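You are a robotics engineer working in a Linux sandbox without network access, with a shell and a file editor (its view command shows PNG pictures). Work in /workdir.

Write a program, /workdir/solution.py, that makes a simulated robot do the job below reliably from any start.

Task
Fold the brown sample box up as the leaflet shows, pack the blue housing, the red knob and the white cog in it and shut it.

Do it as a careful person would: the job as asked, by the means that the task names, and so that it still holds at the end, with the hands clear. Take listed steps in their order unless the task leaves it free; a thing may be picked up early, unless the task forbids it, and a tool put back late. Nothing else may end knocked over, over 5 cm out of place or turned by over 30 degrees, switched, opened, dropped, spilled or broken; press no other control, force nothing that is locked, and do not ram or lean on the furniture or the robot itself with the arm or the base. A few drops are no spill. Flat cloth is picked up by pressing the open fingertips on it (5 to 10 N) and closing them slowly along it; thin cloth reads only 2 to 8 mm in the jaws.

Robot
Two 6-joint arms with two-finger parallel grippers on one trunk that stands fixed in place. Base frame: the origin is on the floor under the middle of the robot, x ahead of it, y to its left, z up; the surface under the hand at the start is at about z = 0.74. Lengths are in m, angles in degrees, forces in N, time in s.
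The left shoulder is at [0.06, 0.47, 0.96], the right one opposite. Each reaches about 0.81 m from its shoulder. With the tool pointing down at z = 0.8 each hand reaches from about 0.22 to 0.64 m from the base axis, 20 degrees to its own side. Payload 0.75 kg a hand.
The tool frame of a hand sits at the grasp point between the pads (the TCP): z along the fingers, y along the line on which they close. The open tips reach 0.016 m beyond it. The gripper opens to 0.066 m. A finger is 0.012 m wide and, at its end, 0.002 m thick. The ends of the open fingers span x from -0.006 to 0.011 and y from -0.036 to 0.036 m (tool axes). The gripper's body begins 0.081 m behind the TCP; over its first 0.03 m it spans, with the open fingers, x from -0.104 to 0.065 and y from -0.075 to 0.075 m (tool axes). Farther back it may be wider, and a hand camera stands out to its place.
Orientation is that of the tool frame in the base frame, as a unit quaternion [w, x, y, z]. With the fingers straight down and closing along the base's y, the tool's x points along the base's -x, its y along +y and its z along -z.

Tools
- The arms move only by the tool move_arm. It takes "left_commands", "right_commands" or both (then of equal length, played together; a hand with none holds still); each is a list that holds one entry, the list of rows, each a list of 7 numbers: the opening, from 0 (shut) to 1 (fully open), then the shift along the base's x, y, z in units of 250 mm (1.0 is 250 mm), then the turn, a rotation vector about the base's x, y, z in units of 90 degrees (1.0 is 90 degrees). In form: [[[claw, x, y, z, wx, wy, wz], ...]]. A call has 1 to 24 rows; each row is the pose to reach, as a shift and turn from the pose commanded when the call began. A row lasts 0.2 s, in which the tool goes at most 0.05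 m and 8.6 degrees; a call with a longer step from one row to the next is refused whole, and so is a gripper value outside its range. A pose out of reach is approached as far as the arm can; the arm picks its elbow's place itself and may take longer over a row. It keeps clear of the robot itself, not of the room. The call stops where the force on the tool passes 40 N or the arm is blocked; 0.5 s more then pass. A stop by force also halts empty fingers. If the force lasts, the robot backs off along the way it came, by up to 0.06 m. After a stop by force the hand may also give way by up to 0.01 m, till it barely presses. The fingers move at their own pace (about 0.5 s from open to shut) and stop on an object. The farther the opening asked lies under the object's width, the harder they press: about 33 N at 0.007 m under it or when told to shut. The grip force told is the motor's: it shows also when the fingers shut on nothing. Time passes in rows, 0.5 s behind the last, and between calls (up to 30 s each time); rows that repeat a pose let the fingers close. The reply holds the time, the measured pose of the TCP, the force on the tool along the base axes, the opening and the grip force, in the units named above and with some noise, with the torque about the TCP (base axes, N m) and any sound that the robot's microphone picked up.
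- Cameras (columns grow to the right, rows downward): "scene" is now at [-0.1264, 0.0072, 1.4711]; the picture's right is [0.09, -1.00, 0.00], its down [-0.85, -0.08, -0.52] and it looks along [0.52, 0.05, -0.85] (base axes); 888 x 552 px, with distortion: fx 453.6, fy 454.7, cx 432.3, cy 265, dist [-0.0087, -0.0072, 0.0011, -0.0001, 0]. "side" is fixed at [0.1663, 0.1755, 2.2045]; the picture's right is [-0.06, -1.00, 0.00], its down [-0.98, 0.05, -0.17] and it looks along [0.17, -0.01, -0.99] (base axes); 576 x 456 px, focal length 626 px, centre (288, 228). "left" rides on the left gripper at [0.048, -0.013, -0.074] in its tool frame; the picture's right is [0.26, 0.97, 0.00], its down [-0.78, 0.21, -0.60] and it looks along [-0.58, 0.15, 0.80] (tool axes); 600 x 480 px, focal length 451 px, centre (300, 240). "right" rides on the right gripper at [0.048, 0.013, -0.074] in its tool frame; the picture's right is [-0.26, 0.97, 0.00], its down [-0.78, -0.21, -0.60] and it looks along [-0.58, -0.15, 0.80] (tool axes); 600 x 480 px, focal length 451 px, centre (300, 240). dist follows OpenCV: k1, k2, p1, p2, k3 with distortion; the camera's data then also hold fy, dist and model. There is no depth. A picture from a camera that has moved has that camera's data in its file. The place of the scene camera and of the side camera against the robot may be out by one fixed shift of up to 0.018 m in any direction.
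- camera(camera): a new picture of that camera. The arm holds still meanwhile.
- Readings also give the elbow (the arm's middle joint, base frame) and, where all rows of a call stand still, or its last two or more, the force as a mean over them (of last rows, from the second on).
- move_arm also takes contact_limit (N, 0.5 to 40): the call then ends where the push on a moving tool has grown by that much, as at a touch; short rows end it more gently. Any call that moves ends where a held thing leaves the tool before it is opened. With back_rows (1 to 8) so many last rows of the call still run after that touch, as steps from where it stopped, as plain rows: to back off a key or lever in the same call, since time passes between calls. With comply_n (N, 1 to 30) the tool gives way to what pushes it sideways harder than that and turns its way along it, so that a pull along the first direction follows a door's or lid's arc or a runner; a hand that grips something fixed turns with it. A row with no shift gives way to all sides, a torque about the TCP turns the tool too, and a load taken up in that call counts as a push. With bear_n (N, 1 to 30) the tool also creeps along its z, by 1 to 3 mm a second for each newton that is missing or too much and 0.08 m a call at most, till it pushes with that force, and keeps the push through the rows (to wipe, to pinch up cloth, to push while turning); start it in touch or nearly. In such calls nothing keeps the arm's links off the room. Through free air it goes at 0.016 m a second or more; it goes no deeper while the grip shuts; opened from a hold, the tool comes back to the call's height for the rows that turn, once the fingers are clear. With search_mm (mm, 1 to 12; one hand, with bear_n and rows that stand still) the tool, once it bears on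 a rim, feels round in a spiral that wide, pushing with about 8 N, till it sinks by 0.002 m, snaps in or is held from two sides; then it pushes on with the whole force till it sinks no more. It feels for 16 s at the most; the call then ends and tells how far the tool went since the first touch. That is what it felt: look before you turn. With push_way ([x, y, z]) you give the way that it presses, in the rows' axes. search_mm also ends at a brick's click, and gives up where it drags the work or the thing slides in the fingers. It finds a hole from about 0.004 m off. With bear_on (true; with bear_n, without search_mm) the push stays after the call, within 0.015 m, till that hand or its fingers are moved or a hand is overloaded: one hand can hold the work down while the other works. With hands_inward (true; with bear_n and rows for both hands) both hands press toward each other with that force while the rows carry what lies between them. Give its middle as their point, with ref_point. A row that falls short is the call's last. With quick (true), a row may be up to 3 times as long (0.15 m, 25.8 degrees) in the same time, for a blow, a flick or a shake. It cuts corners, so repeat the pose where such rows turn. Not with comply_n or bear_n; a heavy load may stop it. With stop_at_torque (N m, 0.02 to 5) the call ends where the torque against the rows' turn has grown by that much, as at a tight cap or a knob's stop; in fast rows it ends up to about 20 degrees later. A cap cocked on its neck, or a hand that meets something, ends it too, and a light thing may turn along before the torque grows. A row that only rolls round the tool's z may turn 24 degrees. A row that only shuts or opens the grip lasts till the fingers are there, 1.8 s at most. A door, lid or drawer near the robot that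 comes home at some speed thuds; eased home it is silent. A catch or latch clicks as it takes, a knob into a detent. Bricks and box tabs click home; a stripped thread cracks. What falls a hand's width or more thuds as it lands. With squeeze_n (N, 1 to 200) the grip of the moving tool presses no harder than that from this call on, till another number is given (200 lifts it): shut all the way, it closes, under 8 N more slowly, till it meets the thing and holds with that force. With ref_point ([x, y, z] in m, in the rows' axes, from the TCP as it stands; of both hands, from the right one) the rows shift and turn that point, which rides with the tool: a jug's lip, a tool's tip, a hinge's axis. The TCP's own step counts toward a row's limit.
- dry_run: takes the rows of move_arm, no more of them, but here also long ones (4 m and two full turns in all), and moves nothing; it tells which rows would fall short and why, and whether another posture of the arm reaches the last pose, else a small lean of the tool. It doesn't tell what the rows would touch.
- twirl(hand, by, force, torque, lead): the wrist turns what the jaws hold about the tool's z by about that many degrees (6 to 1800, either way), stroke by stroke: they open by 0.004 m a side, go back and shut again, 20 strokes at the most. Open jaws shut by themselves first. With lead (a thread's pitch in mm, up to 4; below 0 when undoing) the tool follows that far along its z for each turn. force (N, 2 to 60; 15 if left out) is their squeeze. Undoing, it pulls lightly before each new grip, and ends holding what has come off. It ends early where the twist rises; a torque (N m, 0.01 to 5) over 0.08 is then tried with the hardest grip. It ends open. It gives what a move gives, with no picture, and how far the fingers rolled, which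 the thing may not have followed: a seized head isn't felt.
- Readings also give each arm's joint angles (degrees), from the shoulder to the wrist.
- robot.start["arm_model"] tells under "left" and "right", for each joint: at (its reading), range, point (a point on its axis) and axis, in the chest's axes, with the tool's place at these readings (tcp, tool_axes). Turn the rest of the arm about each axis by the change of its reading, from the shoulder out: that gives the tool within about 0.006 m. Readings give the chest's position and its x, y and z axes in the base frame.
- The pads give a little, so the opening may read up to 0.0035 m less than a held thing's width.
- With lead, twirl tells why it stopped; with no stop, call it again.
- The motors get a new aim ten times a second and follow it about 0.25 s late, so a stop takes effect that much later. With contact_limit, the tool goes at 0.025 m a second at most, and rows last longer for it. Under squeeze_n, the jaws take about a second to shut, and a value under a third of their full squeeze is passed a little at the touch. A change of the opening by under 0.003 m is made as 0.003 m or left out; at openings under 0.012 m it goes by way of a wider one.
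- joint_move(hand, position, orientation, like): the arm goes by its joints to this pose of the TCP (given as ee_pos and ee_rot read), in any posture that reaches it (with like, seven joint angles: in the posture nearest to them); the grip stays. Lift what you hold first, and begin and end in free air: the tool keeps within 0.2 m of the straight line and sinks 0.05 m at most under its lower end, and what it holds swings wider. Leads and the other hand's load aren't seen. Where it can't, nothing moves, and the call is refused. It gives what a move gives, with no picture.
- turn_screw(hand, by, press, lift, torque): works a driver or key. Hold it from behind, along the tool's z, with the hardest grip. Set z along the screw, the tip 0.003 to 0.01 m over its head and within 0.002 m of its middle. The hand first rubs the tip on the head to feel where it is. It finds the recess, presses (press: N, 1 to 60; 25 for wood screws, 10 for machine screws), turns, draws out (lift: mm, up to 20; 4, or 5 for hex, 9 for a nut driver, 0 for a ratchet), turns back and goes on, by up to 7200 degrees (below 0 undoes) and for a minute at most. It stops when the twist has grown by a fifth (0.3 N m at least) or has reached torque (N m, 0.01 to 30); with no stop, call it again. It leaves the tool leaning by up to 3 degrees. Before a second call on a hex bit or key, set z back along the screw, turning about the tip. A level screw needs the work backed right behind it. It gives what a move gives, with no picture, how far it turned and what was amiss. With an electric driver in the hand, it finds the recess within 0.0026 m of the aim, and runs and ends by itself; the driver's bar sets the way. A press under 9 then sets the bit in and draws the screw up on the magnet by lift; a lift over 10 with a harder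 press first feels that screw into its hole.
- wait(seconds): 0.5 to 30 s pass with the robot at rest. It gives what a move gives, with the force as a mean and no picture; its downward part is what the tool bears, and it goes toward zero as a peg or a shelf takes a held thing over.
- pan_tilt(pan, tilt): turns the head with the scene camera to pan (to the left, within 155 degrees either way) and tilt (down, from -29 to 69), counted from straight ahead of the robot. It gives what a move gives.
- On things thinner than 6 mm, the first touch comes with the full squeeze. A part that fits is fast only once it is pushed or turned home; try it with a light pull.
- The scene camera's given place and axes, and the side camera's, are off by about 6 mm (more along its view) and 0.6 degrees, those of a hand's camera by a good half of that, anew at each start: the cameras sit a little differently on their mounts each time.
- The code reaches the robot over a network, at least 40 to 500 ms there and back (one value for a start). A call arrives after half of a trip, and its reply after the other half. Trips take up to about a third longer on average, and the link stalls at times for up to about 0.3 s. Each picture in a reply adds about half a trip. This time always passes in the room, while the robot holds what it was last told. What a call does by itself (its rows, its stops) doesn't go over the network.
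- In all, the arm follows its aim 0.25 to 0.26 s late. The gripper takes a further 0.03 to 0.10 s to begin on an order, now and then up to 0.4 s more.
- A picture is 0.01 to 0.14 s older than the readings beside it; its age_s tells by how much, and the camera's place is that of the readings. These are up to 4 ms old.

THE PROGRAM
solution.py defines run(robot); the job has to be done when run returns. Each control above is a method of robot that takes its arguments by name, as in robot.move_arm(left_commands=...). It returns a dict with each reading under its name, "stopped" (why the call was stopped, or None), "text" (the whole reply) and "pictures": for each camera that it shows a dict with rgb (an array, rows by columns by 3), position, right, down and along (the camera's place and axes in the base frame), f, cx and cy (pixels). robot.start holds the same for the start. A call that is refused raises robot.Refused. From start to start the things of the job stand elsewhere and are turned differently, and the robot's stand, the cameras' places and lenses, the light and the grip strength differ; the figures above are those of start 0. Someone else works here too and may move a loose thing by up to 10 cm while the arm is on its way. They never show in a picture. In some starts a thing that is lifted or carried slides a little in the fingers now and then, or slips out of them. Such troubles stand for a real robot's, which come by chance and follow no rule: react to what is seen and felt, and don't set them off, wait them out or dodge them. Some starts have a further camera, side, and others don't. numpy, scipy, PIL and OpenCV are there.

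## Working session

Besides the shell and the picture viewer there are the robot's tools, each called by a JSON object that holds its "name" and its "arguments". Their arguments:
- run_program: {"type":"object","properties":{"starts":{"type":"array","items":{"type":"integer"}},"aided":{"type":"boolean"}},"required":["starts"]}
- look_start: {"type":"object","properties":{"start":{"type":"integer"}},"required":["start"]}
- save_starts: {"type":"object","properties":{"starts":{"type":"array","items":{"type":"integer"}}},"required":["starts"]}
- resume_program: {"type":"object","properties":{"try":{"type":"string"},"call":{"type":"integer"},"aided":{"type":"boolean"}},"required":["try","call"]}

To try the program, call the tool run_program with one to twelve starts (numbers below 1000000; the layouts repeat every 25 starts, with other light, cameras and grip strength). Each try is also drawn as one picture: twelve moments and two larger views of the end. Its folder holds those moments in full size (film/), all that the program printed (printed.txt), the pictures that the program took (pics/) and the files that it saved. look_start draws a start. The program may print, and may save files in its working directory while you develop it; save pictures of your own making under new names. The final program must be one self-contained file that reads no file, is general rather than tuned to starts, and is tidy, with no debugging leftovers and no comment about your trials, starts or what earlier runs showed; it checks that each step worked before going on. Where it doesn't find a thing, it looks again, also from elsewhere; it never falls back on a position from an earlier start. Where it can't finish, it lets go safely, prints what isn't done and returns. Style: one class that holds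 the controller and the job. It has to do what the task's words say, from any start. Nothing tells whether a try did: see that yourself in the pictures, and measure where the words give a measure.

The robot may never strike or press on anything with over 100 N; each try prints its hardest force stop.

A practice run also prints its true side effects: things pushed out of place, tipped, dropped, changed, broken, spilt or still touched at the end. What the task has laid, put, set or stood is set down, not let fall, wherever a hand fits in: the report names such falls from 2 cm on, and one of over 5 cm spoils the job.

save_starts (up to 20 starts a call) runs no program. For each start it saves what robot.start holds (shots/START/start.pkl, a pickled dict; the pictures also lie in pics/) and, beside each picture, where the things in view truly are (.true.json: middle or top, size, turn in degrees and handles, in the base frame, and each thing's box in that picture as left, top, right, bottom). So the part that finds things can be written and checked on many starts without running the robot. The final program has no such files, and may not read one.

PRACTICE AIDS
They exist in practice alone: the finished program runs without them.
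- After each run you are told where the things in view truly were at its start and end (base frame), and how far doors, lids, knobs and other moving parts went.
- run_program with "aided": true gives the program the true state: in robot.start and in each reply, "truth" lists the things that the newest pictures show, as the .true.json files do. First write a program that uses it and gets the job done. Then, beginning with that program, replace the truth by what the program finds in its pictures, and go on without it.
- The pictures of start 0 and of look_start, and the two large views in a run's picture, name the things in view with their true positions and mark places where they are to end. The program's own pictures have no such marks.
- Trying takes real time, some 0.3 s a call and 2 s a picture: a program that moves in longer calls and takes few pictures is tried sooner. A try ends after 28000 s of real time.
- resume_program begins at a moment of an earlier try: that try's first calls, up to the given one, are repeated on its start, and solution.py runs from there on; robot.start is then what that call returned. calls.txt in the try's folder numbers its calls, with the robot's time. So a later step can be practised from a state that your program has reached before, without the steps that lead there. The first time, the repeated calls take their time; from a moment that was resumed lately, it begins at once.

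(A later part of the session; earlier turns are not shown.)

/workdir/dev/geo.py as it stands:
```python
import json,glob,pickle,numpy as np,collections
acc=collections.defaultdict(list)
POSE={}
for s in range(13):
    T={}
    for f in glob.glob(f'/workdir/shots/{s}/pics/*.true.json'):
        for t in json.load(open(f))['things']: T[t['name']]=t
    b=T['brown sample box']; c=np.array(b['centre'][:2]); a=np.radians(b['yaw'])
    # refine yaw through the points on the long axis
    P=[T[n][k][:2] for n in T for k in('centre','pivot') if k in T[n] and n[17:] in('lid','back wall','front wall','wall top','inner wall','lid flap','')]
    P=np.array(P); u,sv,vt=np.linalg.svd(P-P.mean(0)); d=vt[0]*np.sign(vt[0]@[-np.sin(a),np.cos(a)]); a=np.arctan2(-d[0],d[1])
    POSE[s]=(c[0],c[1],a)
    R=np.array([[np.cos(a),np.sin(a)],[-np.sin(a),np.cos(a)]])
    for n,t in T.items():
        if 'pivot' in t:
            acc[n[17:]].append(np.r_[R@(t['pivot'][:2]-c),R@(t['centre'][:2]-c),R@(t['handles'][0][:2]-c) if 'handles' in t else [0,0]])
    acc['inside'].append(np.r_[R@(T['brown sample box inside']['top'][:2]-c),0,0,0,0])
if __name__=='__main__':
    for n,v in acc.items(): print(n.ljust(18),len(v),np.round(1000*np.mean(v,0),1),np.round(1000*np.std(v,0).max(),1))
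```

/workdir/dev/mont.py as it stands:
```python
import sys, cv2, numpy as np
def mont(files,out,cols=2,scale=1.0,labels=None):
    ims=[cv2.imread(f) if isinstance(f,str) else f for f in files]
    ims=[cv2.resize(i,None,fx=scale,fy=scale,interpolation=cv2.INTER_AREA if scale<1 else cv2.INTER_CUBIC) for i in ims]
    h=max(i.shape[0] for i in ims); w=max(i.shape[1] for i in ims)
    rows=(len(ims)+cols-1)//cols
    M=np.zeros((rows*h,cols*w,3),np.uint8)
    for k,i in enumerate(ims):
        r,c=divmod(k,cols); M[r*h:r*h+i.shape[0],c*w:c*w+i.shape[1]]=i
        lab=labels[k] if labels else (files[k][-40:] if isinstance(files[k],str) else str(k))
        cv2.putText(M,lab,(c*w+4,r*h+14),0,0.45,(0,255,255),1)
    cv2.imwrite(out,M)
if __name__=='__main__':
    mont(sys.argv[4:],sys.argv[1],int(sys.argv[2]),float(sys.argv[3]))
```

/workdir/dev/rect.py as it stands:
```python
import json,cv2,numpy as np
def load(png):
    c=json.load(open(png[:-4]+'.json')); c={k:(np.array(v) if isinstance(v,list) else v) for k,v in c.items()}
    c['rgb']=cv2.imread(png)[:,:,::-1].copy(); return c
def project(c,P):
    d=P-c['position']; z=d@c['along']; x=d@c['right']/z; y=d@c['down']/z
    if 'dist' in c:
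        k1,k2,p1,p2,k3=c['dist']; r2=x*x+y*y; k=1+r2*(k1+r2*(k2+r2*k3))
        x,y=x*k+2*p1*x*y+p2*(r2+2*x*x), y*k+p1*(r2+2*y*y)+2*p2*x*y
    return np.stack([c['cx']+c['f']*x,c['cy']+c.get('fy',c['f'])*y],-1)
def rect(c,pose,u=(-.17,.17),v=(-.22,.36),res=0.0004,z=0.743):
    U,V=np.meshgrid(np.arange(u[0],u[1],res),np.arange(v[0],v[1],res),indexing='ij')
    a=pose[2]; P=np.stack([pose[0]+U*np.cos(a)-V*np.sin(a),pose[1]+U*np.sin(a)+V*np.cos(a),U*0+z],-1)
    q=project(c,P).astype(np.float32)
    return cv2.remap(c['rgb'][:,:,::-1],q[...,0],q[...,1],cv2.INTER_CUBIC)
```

View /workdir/v/m1.png

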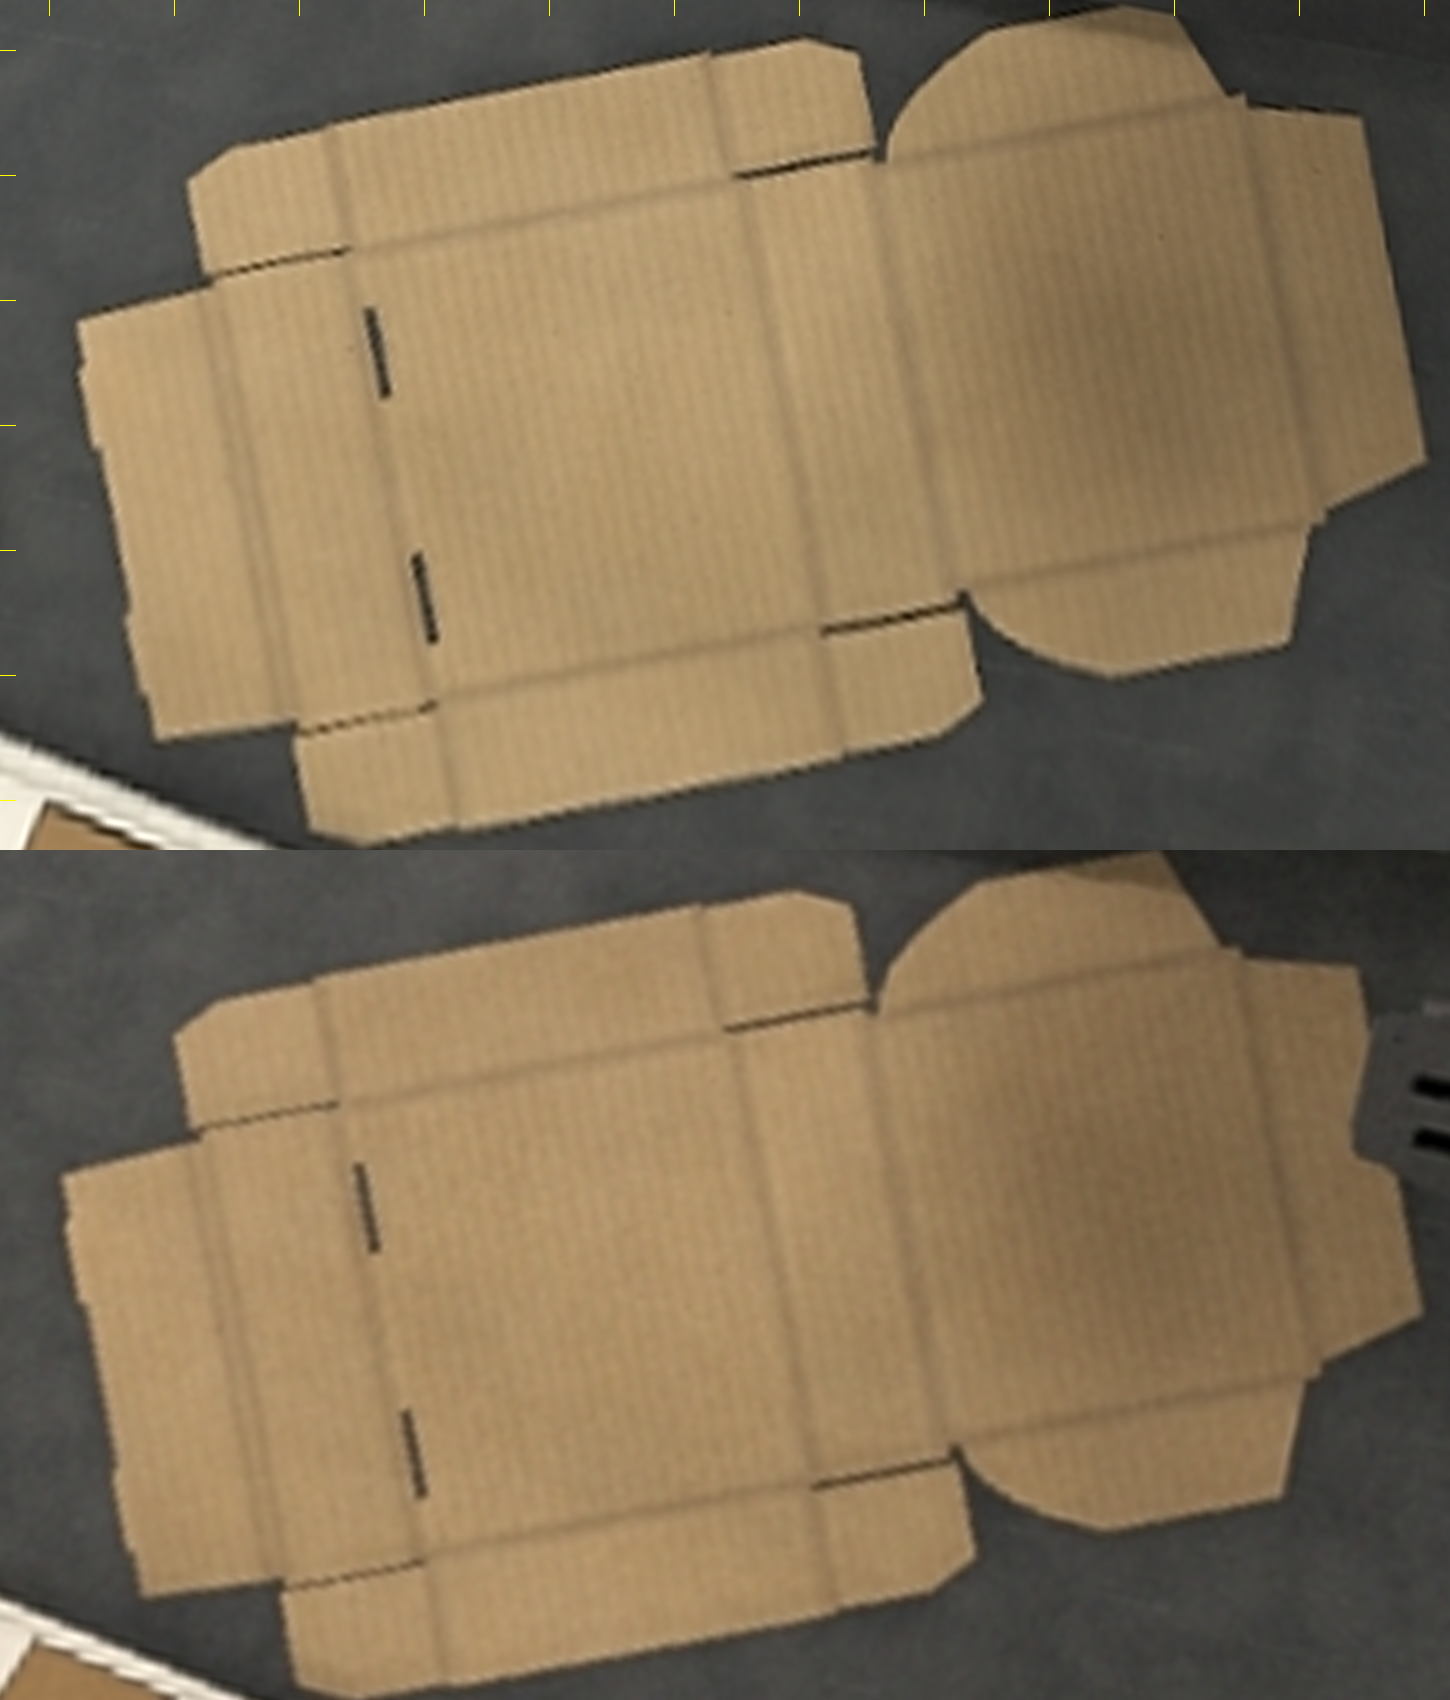

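```bash
cd /workdir/dev; sed -i "s/if k in T\[n\] and n\[17:\] in/if k in T[n] and n.startswith('brown') and n[17:] in/" geo.py; python3 geo.py; python3 - <<'E'
from rect import *
from geo import POSE
c=load('../runs/002_start0/pics/004_scene.png')
im=rect(c,POSE[0],res=0.0003)
for u in np.arange(-.15,.16,.05): cv2.line(im,(0,int((u+.17)/.0003)),(15,int((u+.17)/.0003)),(0,255,255),1)
for v in np.arange(-.2,.36,.05): cv2.line(im,(int((v+.22)/.0003),0),(int((v+.22)/.0003),15),(0,255,255),1)
cv2.imwrite('../v/m1.png',im)
E
```

```text
left front ear     11 [-119.   -78.2 -118.  -107.6 -107.6 -130.3] 0.5
lid                12 [-2.000e-01  1.345e+02 -0.000e+00  2.112e+02  0.000e+00  0.000e+00] 0.4
back wall          13 [  0.   81.6  -0.2 108.2   0.    0. ] 0.5
left lid wing      8 [ -86.9  211.1 -107.5  214.7 -124.   227.1] 0.4
left back ear      9 [-118.9   78.1 -118.1  107.5 -107.5  130.2] 0.5
inner wall         10 [-1.000e-01 -1.416e+02 -0.000e+00 -1.678e+02 -3.000e-01 -1.859e+02] 0.4
wall top           11 [  -0.2 -134.8   -0.3 -138.3    0.     0. ] 0.5
front wall         13 [-1.000e-01 -8.170e+01 -1.000e-01 -1.083e+02  0.000e+00  0.000e+00] 0.6
lid flap           9 [-0.000e+00  2.875e+02 -0.000e+00  3.095e+02 -2.000e-01  3.246e+02] 0.5
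right lid wing     9 [ 86.9 211.4 107.4 214.5 123.8 227.2] 0.5
left side          12 [-9.170e+01 -2.000e-01 -1.182e+02  1.000e-01  0.000e+00  0.000e+00] 0.4
inside             13 [-0.2  1.6  0.   0.   0.   0. ] 0.5
right front ear    7 [ 118.6  -78.3  118.  -107.6  113.7 -130.1] 0.5
right side         9 [ 91.4  -0.  118.1  -0.2   0.    0. ] 0.5
right back ear     10 [118.5  78.  118.1 107.5 113.6 130.1] 0.5
```

View /workdir/v/m1.png

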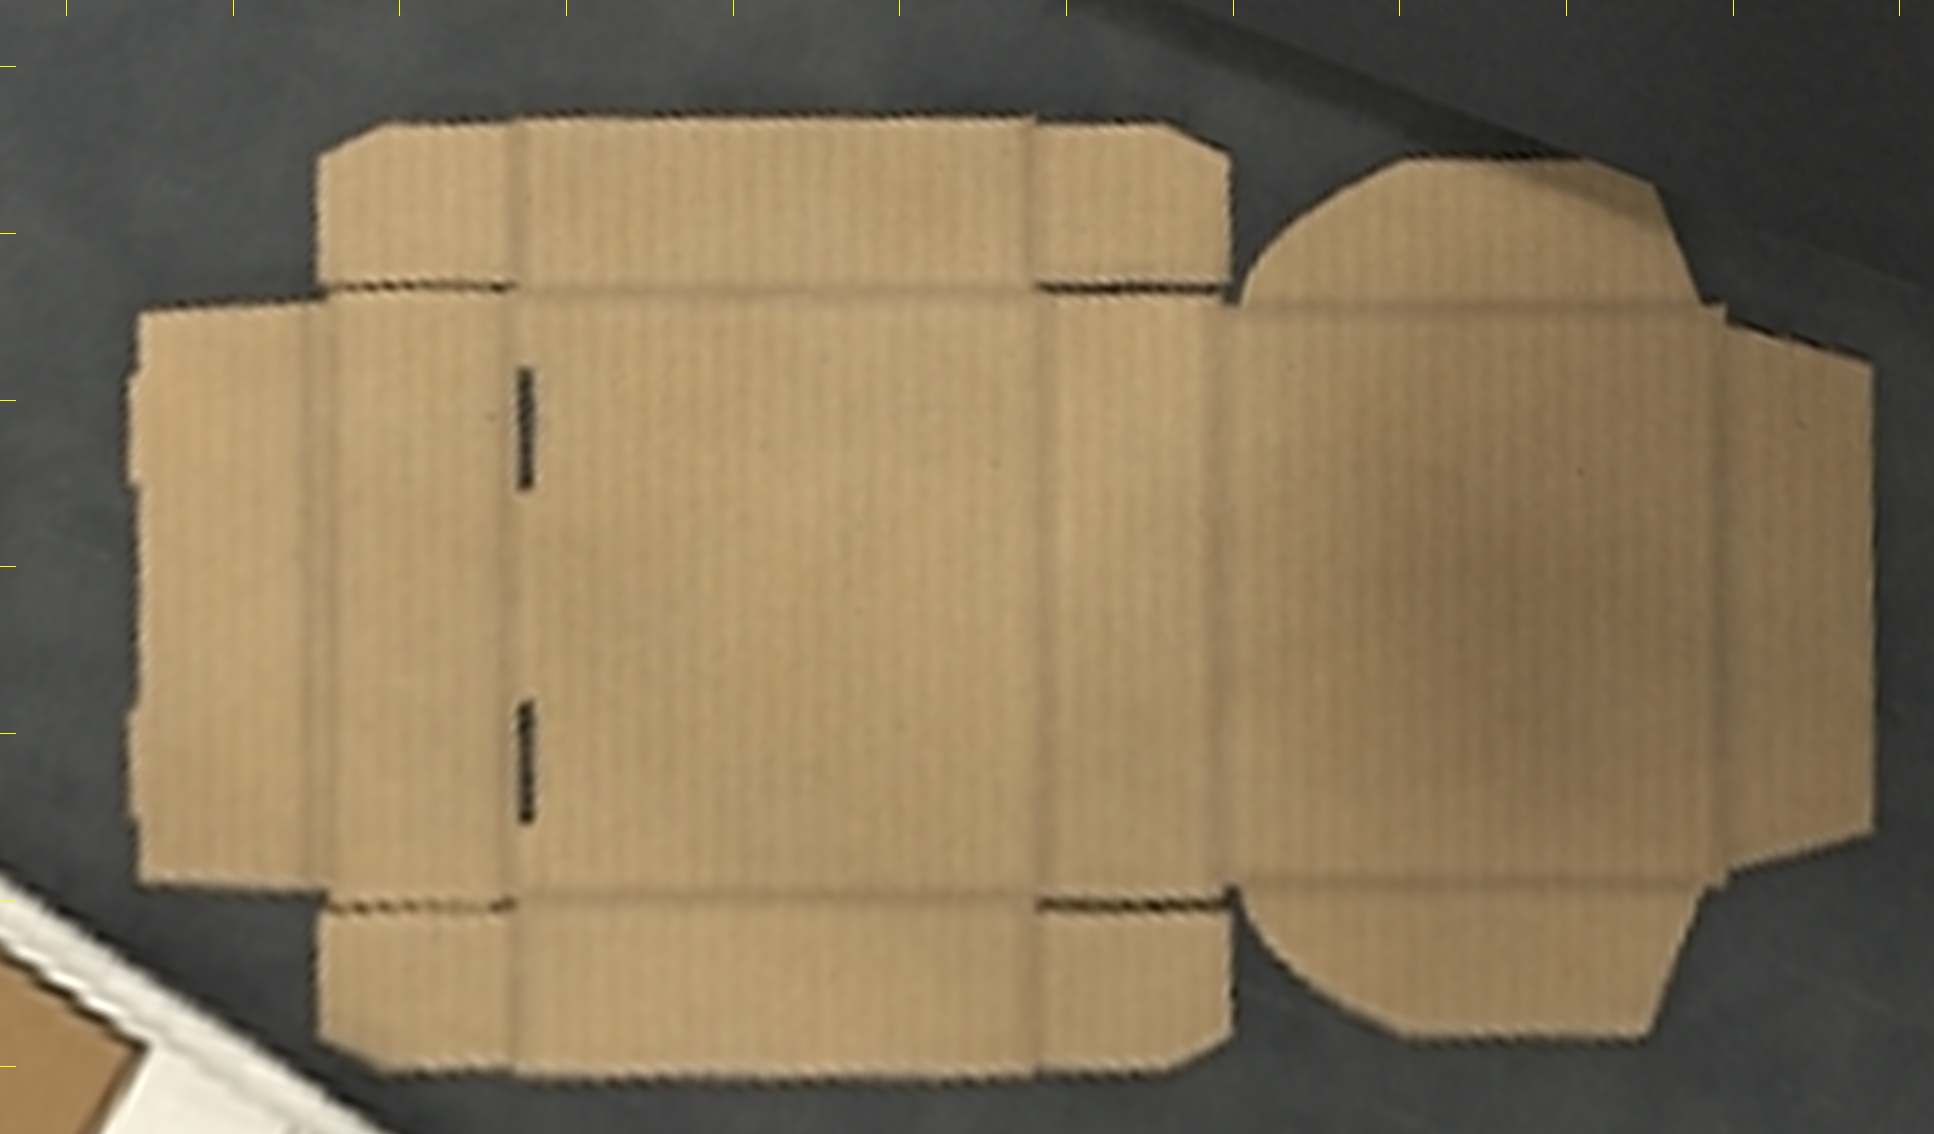

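```bash
cd /workdir/dev; cat > base.py <<'E'
import numpy as np, time, pickle, cv2
from scipy.spatial.transform import Rotation as Rot
HANDS=('left','right')
UP=np.array([0,0,1.0])
def unit(v): v=np.asarray(v,float); return v/np.linalg.norm(v)
def quat2R(q): return Rot.from_quat([q[1],q[2],q[3],q[0]]).as_matrix()
def rot(v): return Rot.from_rotvec(v).as_matrix()
def rvec(R): return Rot.from_matrix(R).as_rotvec()
def frame(z, y):
    z=unit(z); y=np.array(y,float); y=unit(y-z*(y@z))
    return np.column_stack([np.cross(y,z),y,z])
def aim(head,lean,roll=0):
    """tool leaning by `lean` from straight down toward heading `head`; roll 0: jaws close across the heading"""
    a,l=np.radians([head,lean]); d=np.array([np.cos(a),np.sin(a),0])
    R=frame(d*np.sin(l)-UP*np.cos(l),[-d[1],d[0],0])
    return R@rot([0,0,np.radians(roll)])
SH={'left':np.array([.06,.47,.96]),'right':np.array([.06,-.47,.96])}
def heading(h,p): return np.degrees(np.arctan2(p[1]-SH[h][1],p[0]-SH[h][0]))
SHORT={'left front ear':'lfe','right front ear':'rfe','left back ear':'lbe','right back ear':'rbe','left side':'ls','right side':'rs','front wall':'fw','wall top':'wt','inner wall':'iw','back wall':'bw','lid':'lid','left lid wing':'lw','right lid wing':'rw','lid flap':'fl'}
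class J:
    def __init__(s,robot):
        s.r=robot; s.last=robot.start; s.log=[]
        s.sync(); s.g={h:float(np.clip(s.last[h+'_gripper_width']/0.066,0,1)) for h in HANDS}
        s.T={}
        s.take(robot.start)
    def sync(s,hs=HANDS):
        if not hasattr(s,'p'): s.p={};s.R={}
        for h in hs: s.p[h],s.R[h]=s.pose(h)
    def pose(s,h): return np.array(s.last[h+'_ee_pos']),quat2R(s.last[h+'_ee_rot'])
    def take(s,r):
        if 'left_ee_pos' in r: s.last=r
        s.log.append({k:v for k,v in r.items() if k!='pictures'}|{'cams':{c:{k:v for k,v in p.items() if k!='rgb'} for c,p in r.get('pictures',{}).items()},'cmd':(dict(s.p),dict(s.R))})
        t=r.get('truth')
        if t:
            for x in (t['things'] if isinstance(t,dict) else t): s.T[x['name']]=x
        return r
    def cam(s,c): return s.take(s.r.camera(camera=c))['pictures'][c]
    def save(s): pickle.dump(s.log,open('log.pkl','wb'))
    def angles(s):
        t=s.log[-1].get('truth') or []
        t=t['things'] if isinstance(t,dict) else t
        b=[x for x in t if x['name']=='brown sample box']
        return ' '.join(f"{SHORT[x['name'][17:]]}={x['now']:.0f}" for x in sorted(t,key=lambda x:x['name']) if 'now' in x)+(f" box {b[0]['centre']} {b[0]['yaw']} t{b[0]['tilt']}" if b else '')
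    def say(s,h,tag=''):
        p,R=s.pose(h); l=s.last
        extra=[x for x in l['text'].split('\n') if not any(x.startswith(k) for k in('time_s','left_','right_','chest','head pan','left joints','right joints'))]
        print(f"{tag} t={l['time_s']} {h[0]} p={np.round(p*1000,1)} err={np.round((p-s.p[h])*1000,1)} r={np.round(np.degrees(rvec(R@s.R[h].T)),1)} F={l[h+'_force']} w={l[h+'_gripper_width']} {l['stopped'] or ''} {extra or ''}")
    def path(s,step=0.04,turn=8,hold=0,**kw):
        """left=[(p,R,g),...], right=[...]"""
        W={h:kw.pop(h) for h in HANDS if h in kw}
        N=max(len(w) for w in W.values())
        cur={h:(s.p[h],s.R[h],s.g[h]) for h in W}; rows={h:[] for h in W}
        for i in range(N):
            nxt={}
            for h,w in W.items():
                p,R,g=w[min(i,len(w)-1)]
                nxt[h]=(cur[h][0] if p is None else np.array(p,float),cur[h][1] if R is None else R,cur[h][2] if g is None else g)
            n=max(1,*[int(np.ceil(max(np.linalg.norm(nxt[h][0]-cur[h][0])/step,np.degrees(np.linalg.norm(rvec(nxt[h][1]@cur[h][1].T)))/turn)-1e-6)) for h in W])
            for h in W:
                w=rvec(nxt[h][1]@cur[h][1].T)
                for k in range(1,n+1): rows[h].append((cur[h][0]+(nxt[h][0]-cur[h][0])*k/n,rot(w*k/n)@cur[h][1],nxt[h][2]))
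            cur=nxt
        for h in W: rows[h]+=[rows[h][-1]]*hold
        n=len(next(iter(rows.values())))
        for i in range(0,n,24):
            a={h+'_commands':[[[g,*((p-s.p[h])/.25),*(rvec(R@s.R[h].T)/(np.pi/2))] for p,R,g in rows[h][i:i+24]]] for h in W}
            r=s.r.move_arm(**a,**kw)
            for h in W: s.p[h],s.R[h],s.g[h]=rows[h][min(i+24,n)-1]
            s.take(r)
            if r['stopped'] or 'out of reach' in r['text']:
                for h in W: s.say(h,'STOP')
                s.sync(W); return False
        return True
    def go(s,h,p=None,R=None,g=None,**kw): return s.path(**{h:[(p,R,g)]},**kw)
    def box(s):
        b=s.T['brown sample box']; a=np.radians(b['yaw'])
        s.c=np.array([*b['centre'][:2],0.74]); s.B=rot([0,0,a]); s.yaw=b['yaw']
    def W(s,u,v,z=0): return s.c+s.B@np.array([u,v,z])/1000
E
cat > e1.py <<'E'
def run(robot):
    j=J(robot); j.box()
    print(type(robot.start['truth']))
    j.go('left',[0.25,0.40,1.0],aim(-20,0),0)
    for h in ('right','left'):
        sg=1 if h=='right' else -1
        for (x,y,z),hd,lean,roll in [((.40,-.10,.90),0,0,0),((.40,-.10,.84),0,0,0),((.40,-.10,.84),0,0,60),((.40,-.10,.84),0,20,0),((.40,-.10,.84),0,40,0),((.40,-.10,.84),0,40,60),((.40,-.10,.84),0,40,-60),((.40,-.10,.84),40,40,0),((.40,-.10,.84),-40,40,0),((.45,0,.84),0,30,0),((.35,0,.84),0,30,0),((.30,-0.1,.84),0,10,0)]:
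            p=np.array([x,y*sg+(0.05 if sg<0 else 0),z]); j.go(h,p,aim(heading(h,p)+hd*sg,lean,roll),1); j.say(h); j.cam(h)
        p=np.array([.41,-.02*sg,.78]); R=aim(heading(h,p),25)
        j.go(h,p,R,0); j.say(h,'above'); j.cam(h)
        for z in (.77,.762,.756,.750,.744,.738,.73):
            p[2]=z; j.go(h,p.copy(),R,step=.005,hold=2); j.say(h,'down')
        j.cam(h)
        for d in (.005,.01,.02,.03):
            j.go(h,p+[-d,0,0],R,step=.005,hold=2); j.say(h,'slide');
        j.cam('scene'); print(j.angles())
        j.go(h,p+[-.03,0,.15],R)
        j.go(h,[0.25,-0.40*sg,1.0],aim(20*sg,0))
    j.save()
E
cat base.py e1.py > ../solution.py
```

```text
(no output)
```

{"name": "run_program", "arguments": {"starts": [4], "aided": true}}

```text
start 4: the program ran to its end; ended at 105 s after 83 calls; force stops 0; side effects: none; picture: runs/004_start4/film.png
truly, at the start (base frame, m): brown sample box middle [0.435, -0.02, 0.741], turned -2.0 degrees; blue housing middle [0.62, 0.39, 0.75], turned 100.0 degrees; brown sample box inside top [0.435, -0.019, 0.743], turned -2.0 degrees; red knob middle [0.516, -0.27, 0.75], turned -91.0 degrees; white cog middle [0.295, -0.218, 0.75], turned -129.0 degrees; brown sample box left back ear middle [0.321, 0.091, 0.741], turned to 0.0 degrees (shut 90.0, open 0.0); brown sample box left lid wing middle [0.335, 0.198, 0.741], turned to 0.0 degrees (shut 90.0, open 0.0); brown sample box back wall middle [0.438, 0.088, 0.741], turned to -0.0 degrees (shut 90.0, open 0.0); brown sample box left side middle [0.317, -0.016, 0.741], turned to 0.0 degrees (shut 90.0, open 0.0); brown sample box lid middle [0.442, 0.191, 0.741], turned to 0.0 degrees (shut 90.0, open 0.0); brown sample box left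 front ear middle [0.313, -0.124, 0.741], turned to -0.0 degrees (shut 90.0, open 0.0); brown sample box front wall middle [0.431, -0.129, 0.741], turned to -0.0 degrees (shut 90.0, open 0.0); brown sample box wall top middle [0.43, -0.158, 0.741], turned to -0.0 degrees (shut 90.0, open 0.0); brown sample box inner wall middle [0.429, -0.188, 0.741], turned to -0.0 degrees (shut 90.0, open 0.0); brown sample box lid flap middle [0.446, 0.289, 0.741], turned to 0.0 degrees (shut 90.0, open 0.0); brown sample box right back ear middle [0.556, 0.083, 0.741], turned to 0.0 degrees (shut 90.0, open 0.0)
truly, at the end (base frame, m): brown sample box middle [0.427, -0.022, 0.742], turned -2.0 degrees; blue housing middle [0.62, 0.39, 0.75], turned 100.0 degrees; brown sample box inside top [0.427, -0.02, 0.743], turned -2.0 degrees; red knob middle [0.516, -0.27, 0.75], turned -91.0 degrees; white cog middle [0.295, -0.218, 0.75], turned -129.0 degrees; brown sample box left lid wing middle [0.329, 0.197, 0.742], turned to 0.0 degrees (shut 90.0, open 0.0); brown sample box lid flap middle [0.44, 0.288, 0.741], turned to 0.0 degrees (shut 90.0, open 0.0); brown sample box inner wall middle [0.42, -0.189, 0.742], turned to 0.0 degrees (shut 90.0, open 0.0); brown sample box lid middle [0.436, 0.189, 0.741], turned to 0.0 degrees (shut 90.0, open 0.0); brown sample box left front ear middle [0.305, -0.124, 0.742], turned to 0.0 degrees (shut 90.0, open 0.0); brown sample box wall top middle [0.422, -0.16, 0.742], turned to -0.0 degrees (shut 90.0, open 0.0); spacer tube middle [0.325, -0.757, 0.828], turned -90.0 degrees; brown sample box left back ear middle [0.314, 0.091, 0.742], turned to 0.0 degrees (shut 90.0, open 0.0); brown sample box front wall middle [0.423, -0.13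, 0.742], turned to 0.0 degrees (shut 90.0, open 0.0); brown sample box back wall middle [0.432, 0.087, 0.742], turned to -0.0 degrees (shut 90.0, open 0.0); brown sample box right lid wing middle [0.544, 0.188, 0.742], turned to 0.0 degrees (shut 90.0, open 0.0)
truly, parts that move: brown sample box left back ear turns from 90 (shut) to 0 (open) degrees: 0 at the start, 0 to 0 on the way, 0 at the end; brown sample box left lid wing turns from 90 (shut) to 0 (open) degrees: 0 at the start, 0 to 0 on the way, 0 at the end; brown sample box back wall turns from 90 (shut) to 0 (open) degrees: -0 at the start, -0 to -0 on the way, -0 at the end; brown sample box left side turns from 90 (shut) to 0 (open) degrees: 0 at the start, 0 to 0 on the way, 0 at the end; brown sample box lid turns from 90 (shut) to 0 (open) degrees: 0 at the start, 0 to 0 on the way, 0 at the end; brown sample box left front ear turns from 90 (shut) to 0 (open) degrees: -0 at the start, -0 to -0 on the way, 0 at the end; brown sample box front wall turns from 90 (shut) to 0 (open) degrees: -0 at the start, -0 to -0 on the way, 0 at the end; brown sample box wall top turns from 90 (shut) to 0 (open) degrees: -0 at the start, -0 to -0 on the way, -0 at the end
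2, -6.3, -5.6] w=0.0657  
 t=65.9 l p=[398.7 152.6 836.3] err=[-1.3  2.6 -3.7] r=[2.1 2.1 0.6] F=[6.4, -5.8, -4.9] w=0.0657  
 t=69.9 l p=[397.5 149.9 836.7] err=[-2.5 -0.1 -3.3] r=[ 0.6  1.6 -1.3] F=[7.2, -5.9, -5.2] w=0.0657  
 t=73.3 l p=[395.7 151.3 841.9] err=[-4.3  1.3  1.9] r=[ 1.3  1.6 -0.2] F=[-7.4, 3.9, 2.1] w=0.0657  
STOP t=75.5 l p=[398.2 150.5 835.1] err=[-1.8  0.5 -4.9] r=[ -0.3   2.3 -41.1] F=[8.8, -7.1, -6.6] w=0.0657  ["left hand out of reach, approached as far as the arm can: row 6 (row 6: the arm can't take that pose from this posture; short by 0.0 m and 8.0 degrees)"]
 t=75.5 l p=[398.2 150.5 835.1] err=[0. 0. 0.] r=[0. 0. 0.] F=[8.8, -7.1, -6.6] w=0.0657  ["left hand out of reach, approached as far as the arm can: row 6 (row 6: the arm can't take that pose from this posture; short by 0.0 m and 8.0 degrees)"]
 t=77.5 l p=[446.9  51.9 843.3] err=[-3.1  1.9  3.3] r=[ 0.1 -0.7 -0. ] F=[-7.1, 9.1, 1.1] w=0.0657  
 t=79.2 l p=[350.   50.2 834.9] err=[ 0.   0.2 -5.1] r=[0.9 0.  0.4] F=[7.2, -10.0, -4.6] w=0.0657  
 t=80.8 l p=[300.3 152.3 841.1] err=[0.3 2.3 1.1] r=[ 0.2 -0.4  0.1] F=[6.0, -7.4, -5.7] w=0.0657  
above t=82.8 l p=[407.6  23.7 782.3] err=[-2.4  3.7  2.3] r=[ 0.8 -0.1 -0.1] F=[-7.7, 7.2, 3.8] w=0.0  
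down t=84.7 l p=[408.6  22.6 774. ] err=[-1.4  2.6  4. ] r=[ 0.4 -0.3 -0.2] F=[-6.0, 7.2, 4.2] w=0.0  
down t=86.2 l p=[407.9  22.9 766.1] err=[-2.1  2.9  4.1] r=[ 0.4 -0.1 -0.2] F=[-6.4, 7.4, 3.9] w=0.0  
down t=87.7 l p=[408.9  22.1 762.5] err=[-1.1  2.1  6.5] r=[ 0.3 -0.2 -0. ] F=[-6.1, 7.6, 6.6] w=0.0  
down t=89.2 l p=[410.2  20.  762. ] err=[ 0.2  0.  12. ] r=[-0.1 -0.5 -0.1] F=[-8.0, 10.1, 12.2] w=0.0  
down t=90.8 l p=[411.3  18.4 762. ] err=[ 1.3 -1.6 18. ] r=[-0.5 -0.9 -0.1] F=[-9.8, 12.7, 19.1] w=0.0  
down t=92.3 l p=[413.5  15.9 761.7] err=[ 3.5 -4.1 23.7] r=[-1.1 -1.3 -0.2] F=[-12.1, 15.5, 23.9] w=0.0  
down t=93.8 l p=[415.9  12.8 761.9] err=[ 5.9 -7.2 31.9] r=[-1.7 -1.7 -0.2] F=[-14.3, 19.2, 29.8] w=0.0  
slide t=95.4 l p=[416.   11.9 762. ] err=[11.  -8.1 32. ] r=[-2.2 -2.3  0. ] F=[-1.8, 3.5, 25.5] w=0.0  
slide t=96.7 l p=[415.5  11.8 762.3] err=[15.5 -8.2 32.3] r=[-2.6 -2.7  0.3] F=[5.4, -6.2, 18.8] w=0.0  
slide t=98.2 l p=[413.7  12.9 762.4] err=[23.7 -7.1 32.4] r=[-3.2 -3.2  1. ] F=[12.4, -11.7, 13.7] w=0.0  
slide t=99.7 l p=[407.9  15.9 762.7] err=[27.9 -4.1 32.7] r=[-3.2 -3.2  1.5] F=[12.3, -10.9, 13.8] w=0.0  
bw=0 fw=0 lbe=0 lfe=0 lw=0 ls=0 lid=-0 rbe=0 rfe=0 rs=0 wt=-0 box [0.43, -0.023, 0.741] -2.0 t0
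```

```bash
cd /workdir; ls runs/004_start4; head -32 runs/004_start4/printed.txt | cut -c1-200; cd runs/004_start4/pics; python3 ../../../dev/mont.py /workdir/v/m1.png 4 0.75 $(ls *_right.png | tail -n +2 | head -16)
```

```text
calls.txt
film
film.png
log.pkl
pics
printed.txt
solution.py
<class 'list'>
 t=4.2 r p=[ 394.3 -103.   898.9] err=[-5.7 -3.  -1.1] r=[-0.   0.9 -0.1] F=[-8.9, -8.5, 1.0] w=0.0661  
 t=5.6 r p=[ 396.7 -100.2  843.8] err=[-3.3 -0.2  3.8] r=[ 0.5  0.2 -0. ] F=[1.4, 1.5, 3.8] w=0.0661  
 t=8.2 r p=[ 397.5 -103.1  839.3] err=[-2.5 -3.1 -0.7] r=[-0.1 -0.2  0.3] F=[-2.1, -0.8, -0.3] w=0.0661  
 t=10.8 r p=[ 396.7 -102.8  831. ] err=[-3.3 -2.8 -9. ] r=[-0.5  1.7  0.2] F=[8.4, 10.4, -4.4] w=0.0661  
 t=12.4 r p=[ 397.6 -102.5  831.9] err=[-2.4 -2.5 -8.1] r=[-1.   1.1  0.8] F=[7.7, 7.4, -6.5] w=0.0661  
 t=15.2 r p=[ 398.4 -104.1  831.9] err=[-1.6 -4.1 -8.1] r=[-0.1  0.7 -0.2] F=[7.6, 6.8, -6.6] w=0.0661  
 t=19.5 r p=[ 395.3 -104.9  830.4] err=[-4.7 -4.9 -9.6] r=[-1.3  2.4  0.7] F=[-1.5, 2.6, -5.4] w=0.0661  
 t=21.5 r p=[ 396.9 -103.6  841.1] err=[-3.1 -3.6  1.1] r=[-0.1  0.9  1. ] F=[-7.0, -4.3, 1.9] w=0.0661  
STOP t=23.8 r p=[ 398.2 -104.8  830.8] err=[-1.8 -4.8 -9.2] r=[ 0.8  1.5 40.6] F=[5.6, 5.4, -6.3] w=0.0661  ["right hand out of reach, approached as far as the arm can: row 6 (row 6: the arm can't tak
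 t=23.8 r p=[ 398.2 -104.8  830.8] err=[0. 0. 0.] r=[0. 0. 0.] F=[5.6, 5.4, -6.3] w=0.0661  ["right hand out of reach, approached as far as the arm can: row 6 (row 6: the arm can't take that pose from
 t=25.7 r p=[ 4.484e+02 -3.000e-01  8.432e+02] err=[-1.6 -0.3  3.2] r=[ 0.3 -0.9  0.1] F=[-6.7, -10.1, 2.5] w=0.0661  
 t=27.3 r p=[350.9   2.  837.6] err=[ 0.9  2.  -2.4] r=[-0.4 -0.3  0.4] F=[7.2, 12.5, -4.8] w=0.0661  
 t=29.0 r p=[302.2 -95.2 844.8] err=[2.2 4.8 4.8] r=[ 0.3 -0.5  0.6] F=[5.9, 9.0, -4.0] w=0.0661  
above t=30.8 r p=[406.5 -22.1 789.4] err=[-3.5 -2.1  9.4] r=[-0.1 -0.7  0.6] F=[-6.7, -8.9, 3.2] w=0.0  
down t=32.6 r p=[408.  -20.1 778.6] err=[-2.  -0.1  8.6] r=[-0.  -0.8  0.6] F=[-6.4, -8.0, 3.0] w=0.0  
down t=34.1 r p=[408.5 -19.7 771.7] err=[-1.5  0.3  9.7] r=[ 0.2 -1.   0.6] F=[-3.2, -5.0, 4.0] w=0.0  
down t=35.6 r p=[408.3 -20.1 764.8] err=[-1.7 -0.1  8.8] r=[ 0.2 -1.   0.6] F=[-6.3, -7.2, 3.8] w=0.0  
down t=37.1 r p=[409.5 -18.9 763.7] err=[-0.5  1.1 13.7] r=[ 0.4 -1.1  0.4] F=[-7.2, -9.2, 7.7] w=0.0  
down t=38.6 r p=[410.6 -16.9 763.4] err=[ 0.6  3.1 19.4] r=[ 1.1 -1.4  0.5] F=[-8.5, -8.7, 14.7] w=0.0  
down t=40.1 r p=[412.1 -15.1 763.3] err=[ 2.1  4.9 25.3] r=[ 1.5 -1.6  0.4] F=[-10.6, -14.0, 22.0] w=0.0  
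down t=41.6 r p=[414.5 -12.2 763. ] err=[ 4.5  7.8 33. ] r=[ 2.3 -2.3  0.4] F=[-11.0, -14.5, 26.9] w=0.0  
slide t=43.2 r p=[414.8 -11.4 763.1] err=[ 9.8  8.6 33.1] r=[ 2.6 -2.6  0. ] F=[-3.2, -5.8, 25.2] w=0.0  
slide t=44.5 r p=[414.4 -11.5 763.3] err=[14.4  8.5 33.3] r=[ 3.  -2.9 -0.1] F=[3.7, 1.8, 19.5] w=0.0  
slide t=46.0 r p=[412.7 -12.2 763.7] err=[22.7  7.8 33.7] r=[ 3.5 -3.4 -0.8] F=[10.8, 8.5, 11.0] w=0.0  
slide t=47.6 r p=[405.5 -15.5 763.9] err=[25.5  4.5 33.9] r=[ 3.5 -3.5 -1. ] F=[12.3, 8.7, 12.1] w=0.0  
bw=0 fw=0 iw=0 lbe=0 lfe=0 ls=0 lid=-0 rbe=0 rfe=0 rs=0 wt=0 box [0.434, -0.021, 0.741] -2.0 t0
 t=54.8 l p=[398.7 153.7 900.1] err=[-1.3  3.7  0.1] r=[-0.4  0.9  0.3] F=[-9.1, 8.7, -2.4] w=0.0657  
 t=56.1 l p=[400.3 152.2 845.3] err=[0.3 2.2 5.3] r=[-0.6  0.6  0.3] F=[1.7, -1.9, 3.7] w=0.0657  
 t=58.7 l p=[397.5 152.7 841.6] err=[-2.5  2.7  1.6] r=[0.2 1.9 0.4] F=[-9.4, 8.7, 1.4] w=0.0657  
 t=61.4 l p=[398.2 152.5 835.4] err=[-1.8  2.5 -4.6] r=[ 0.1  1.7 -0.3] F=[9.9, -8.4, -4.5] w=0.0657  
 t=63.2 l p=[397.9 151.7 836.2] err=[-2.1  1.7 -3.8] r=[ 1.7  2.4 -0.9] F=[8.2, -6.3, -5.6] w=0.0657  
```

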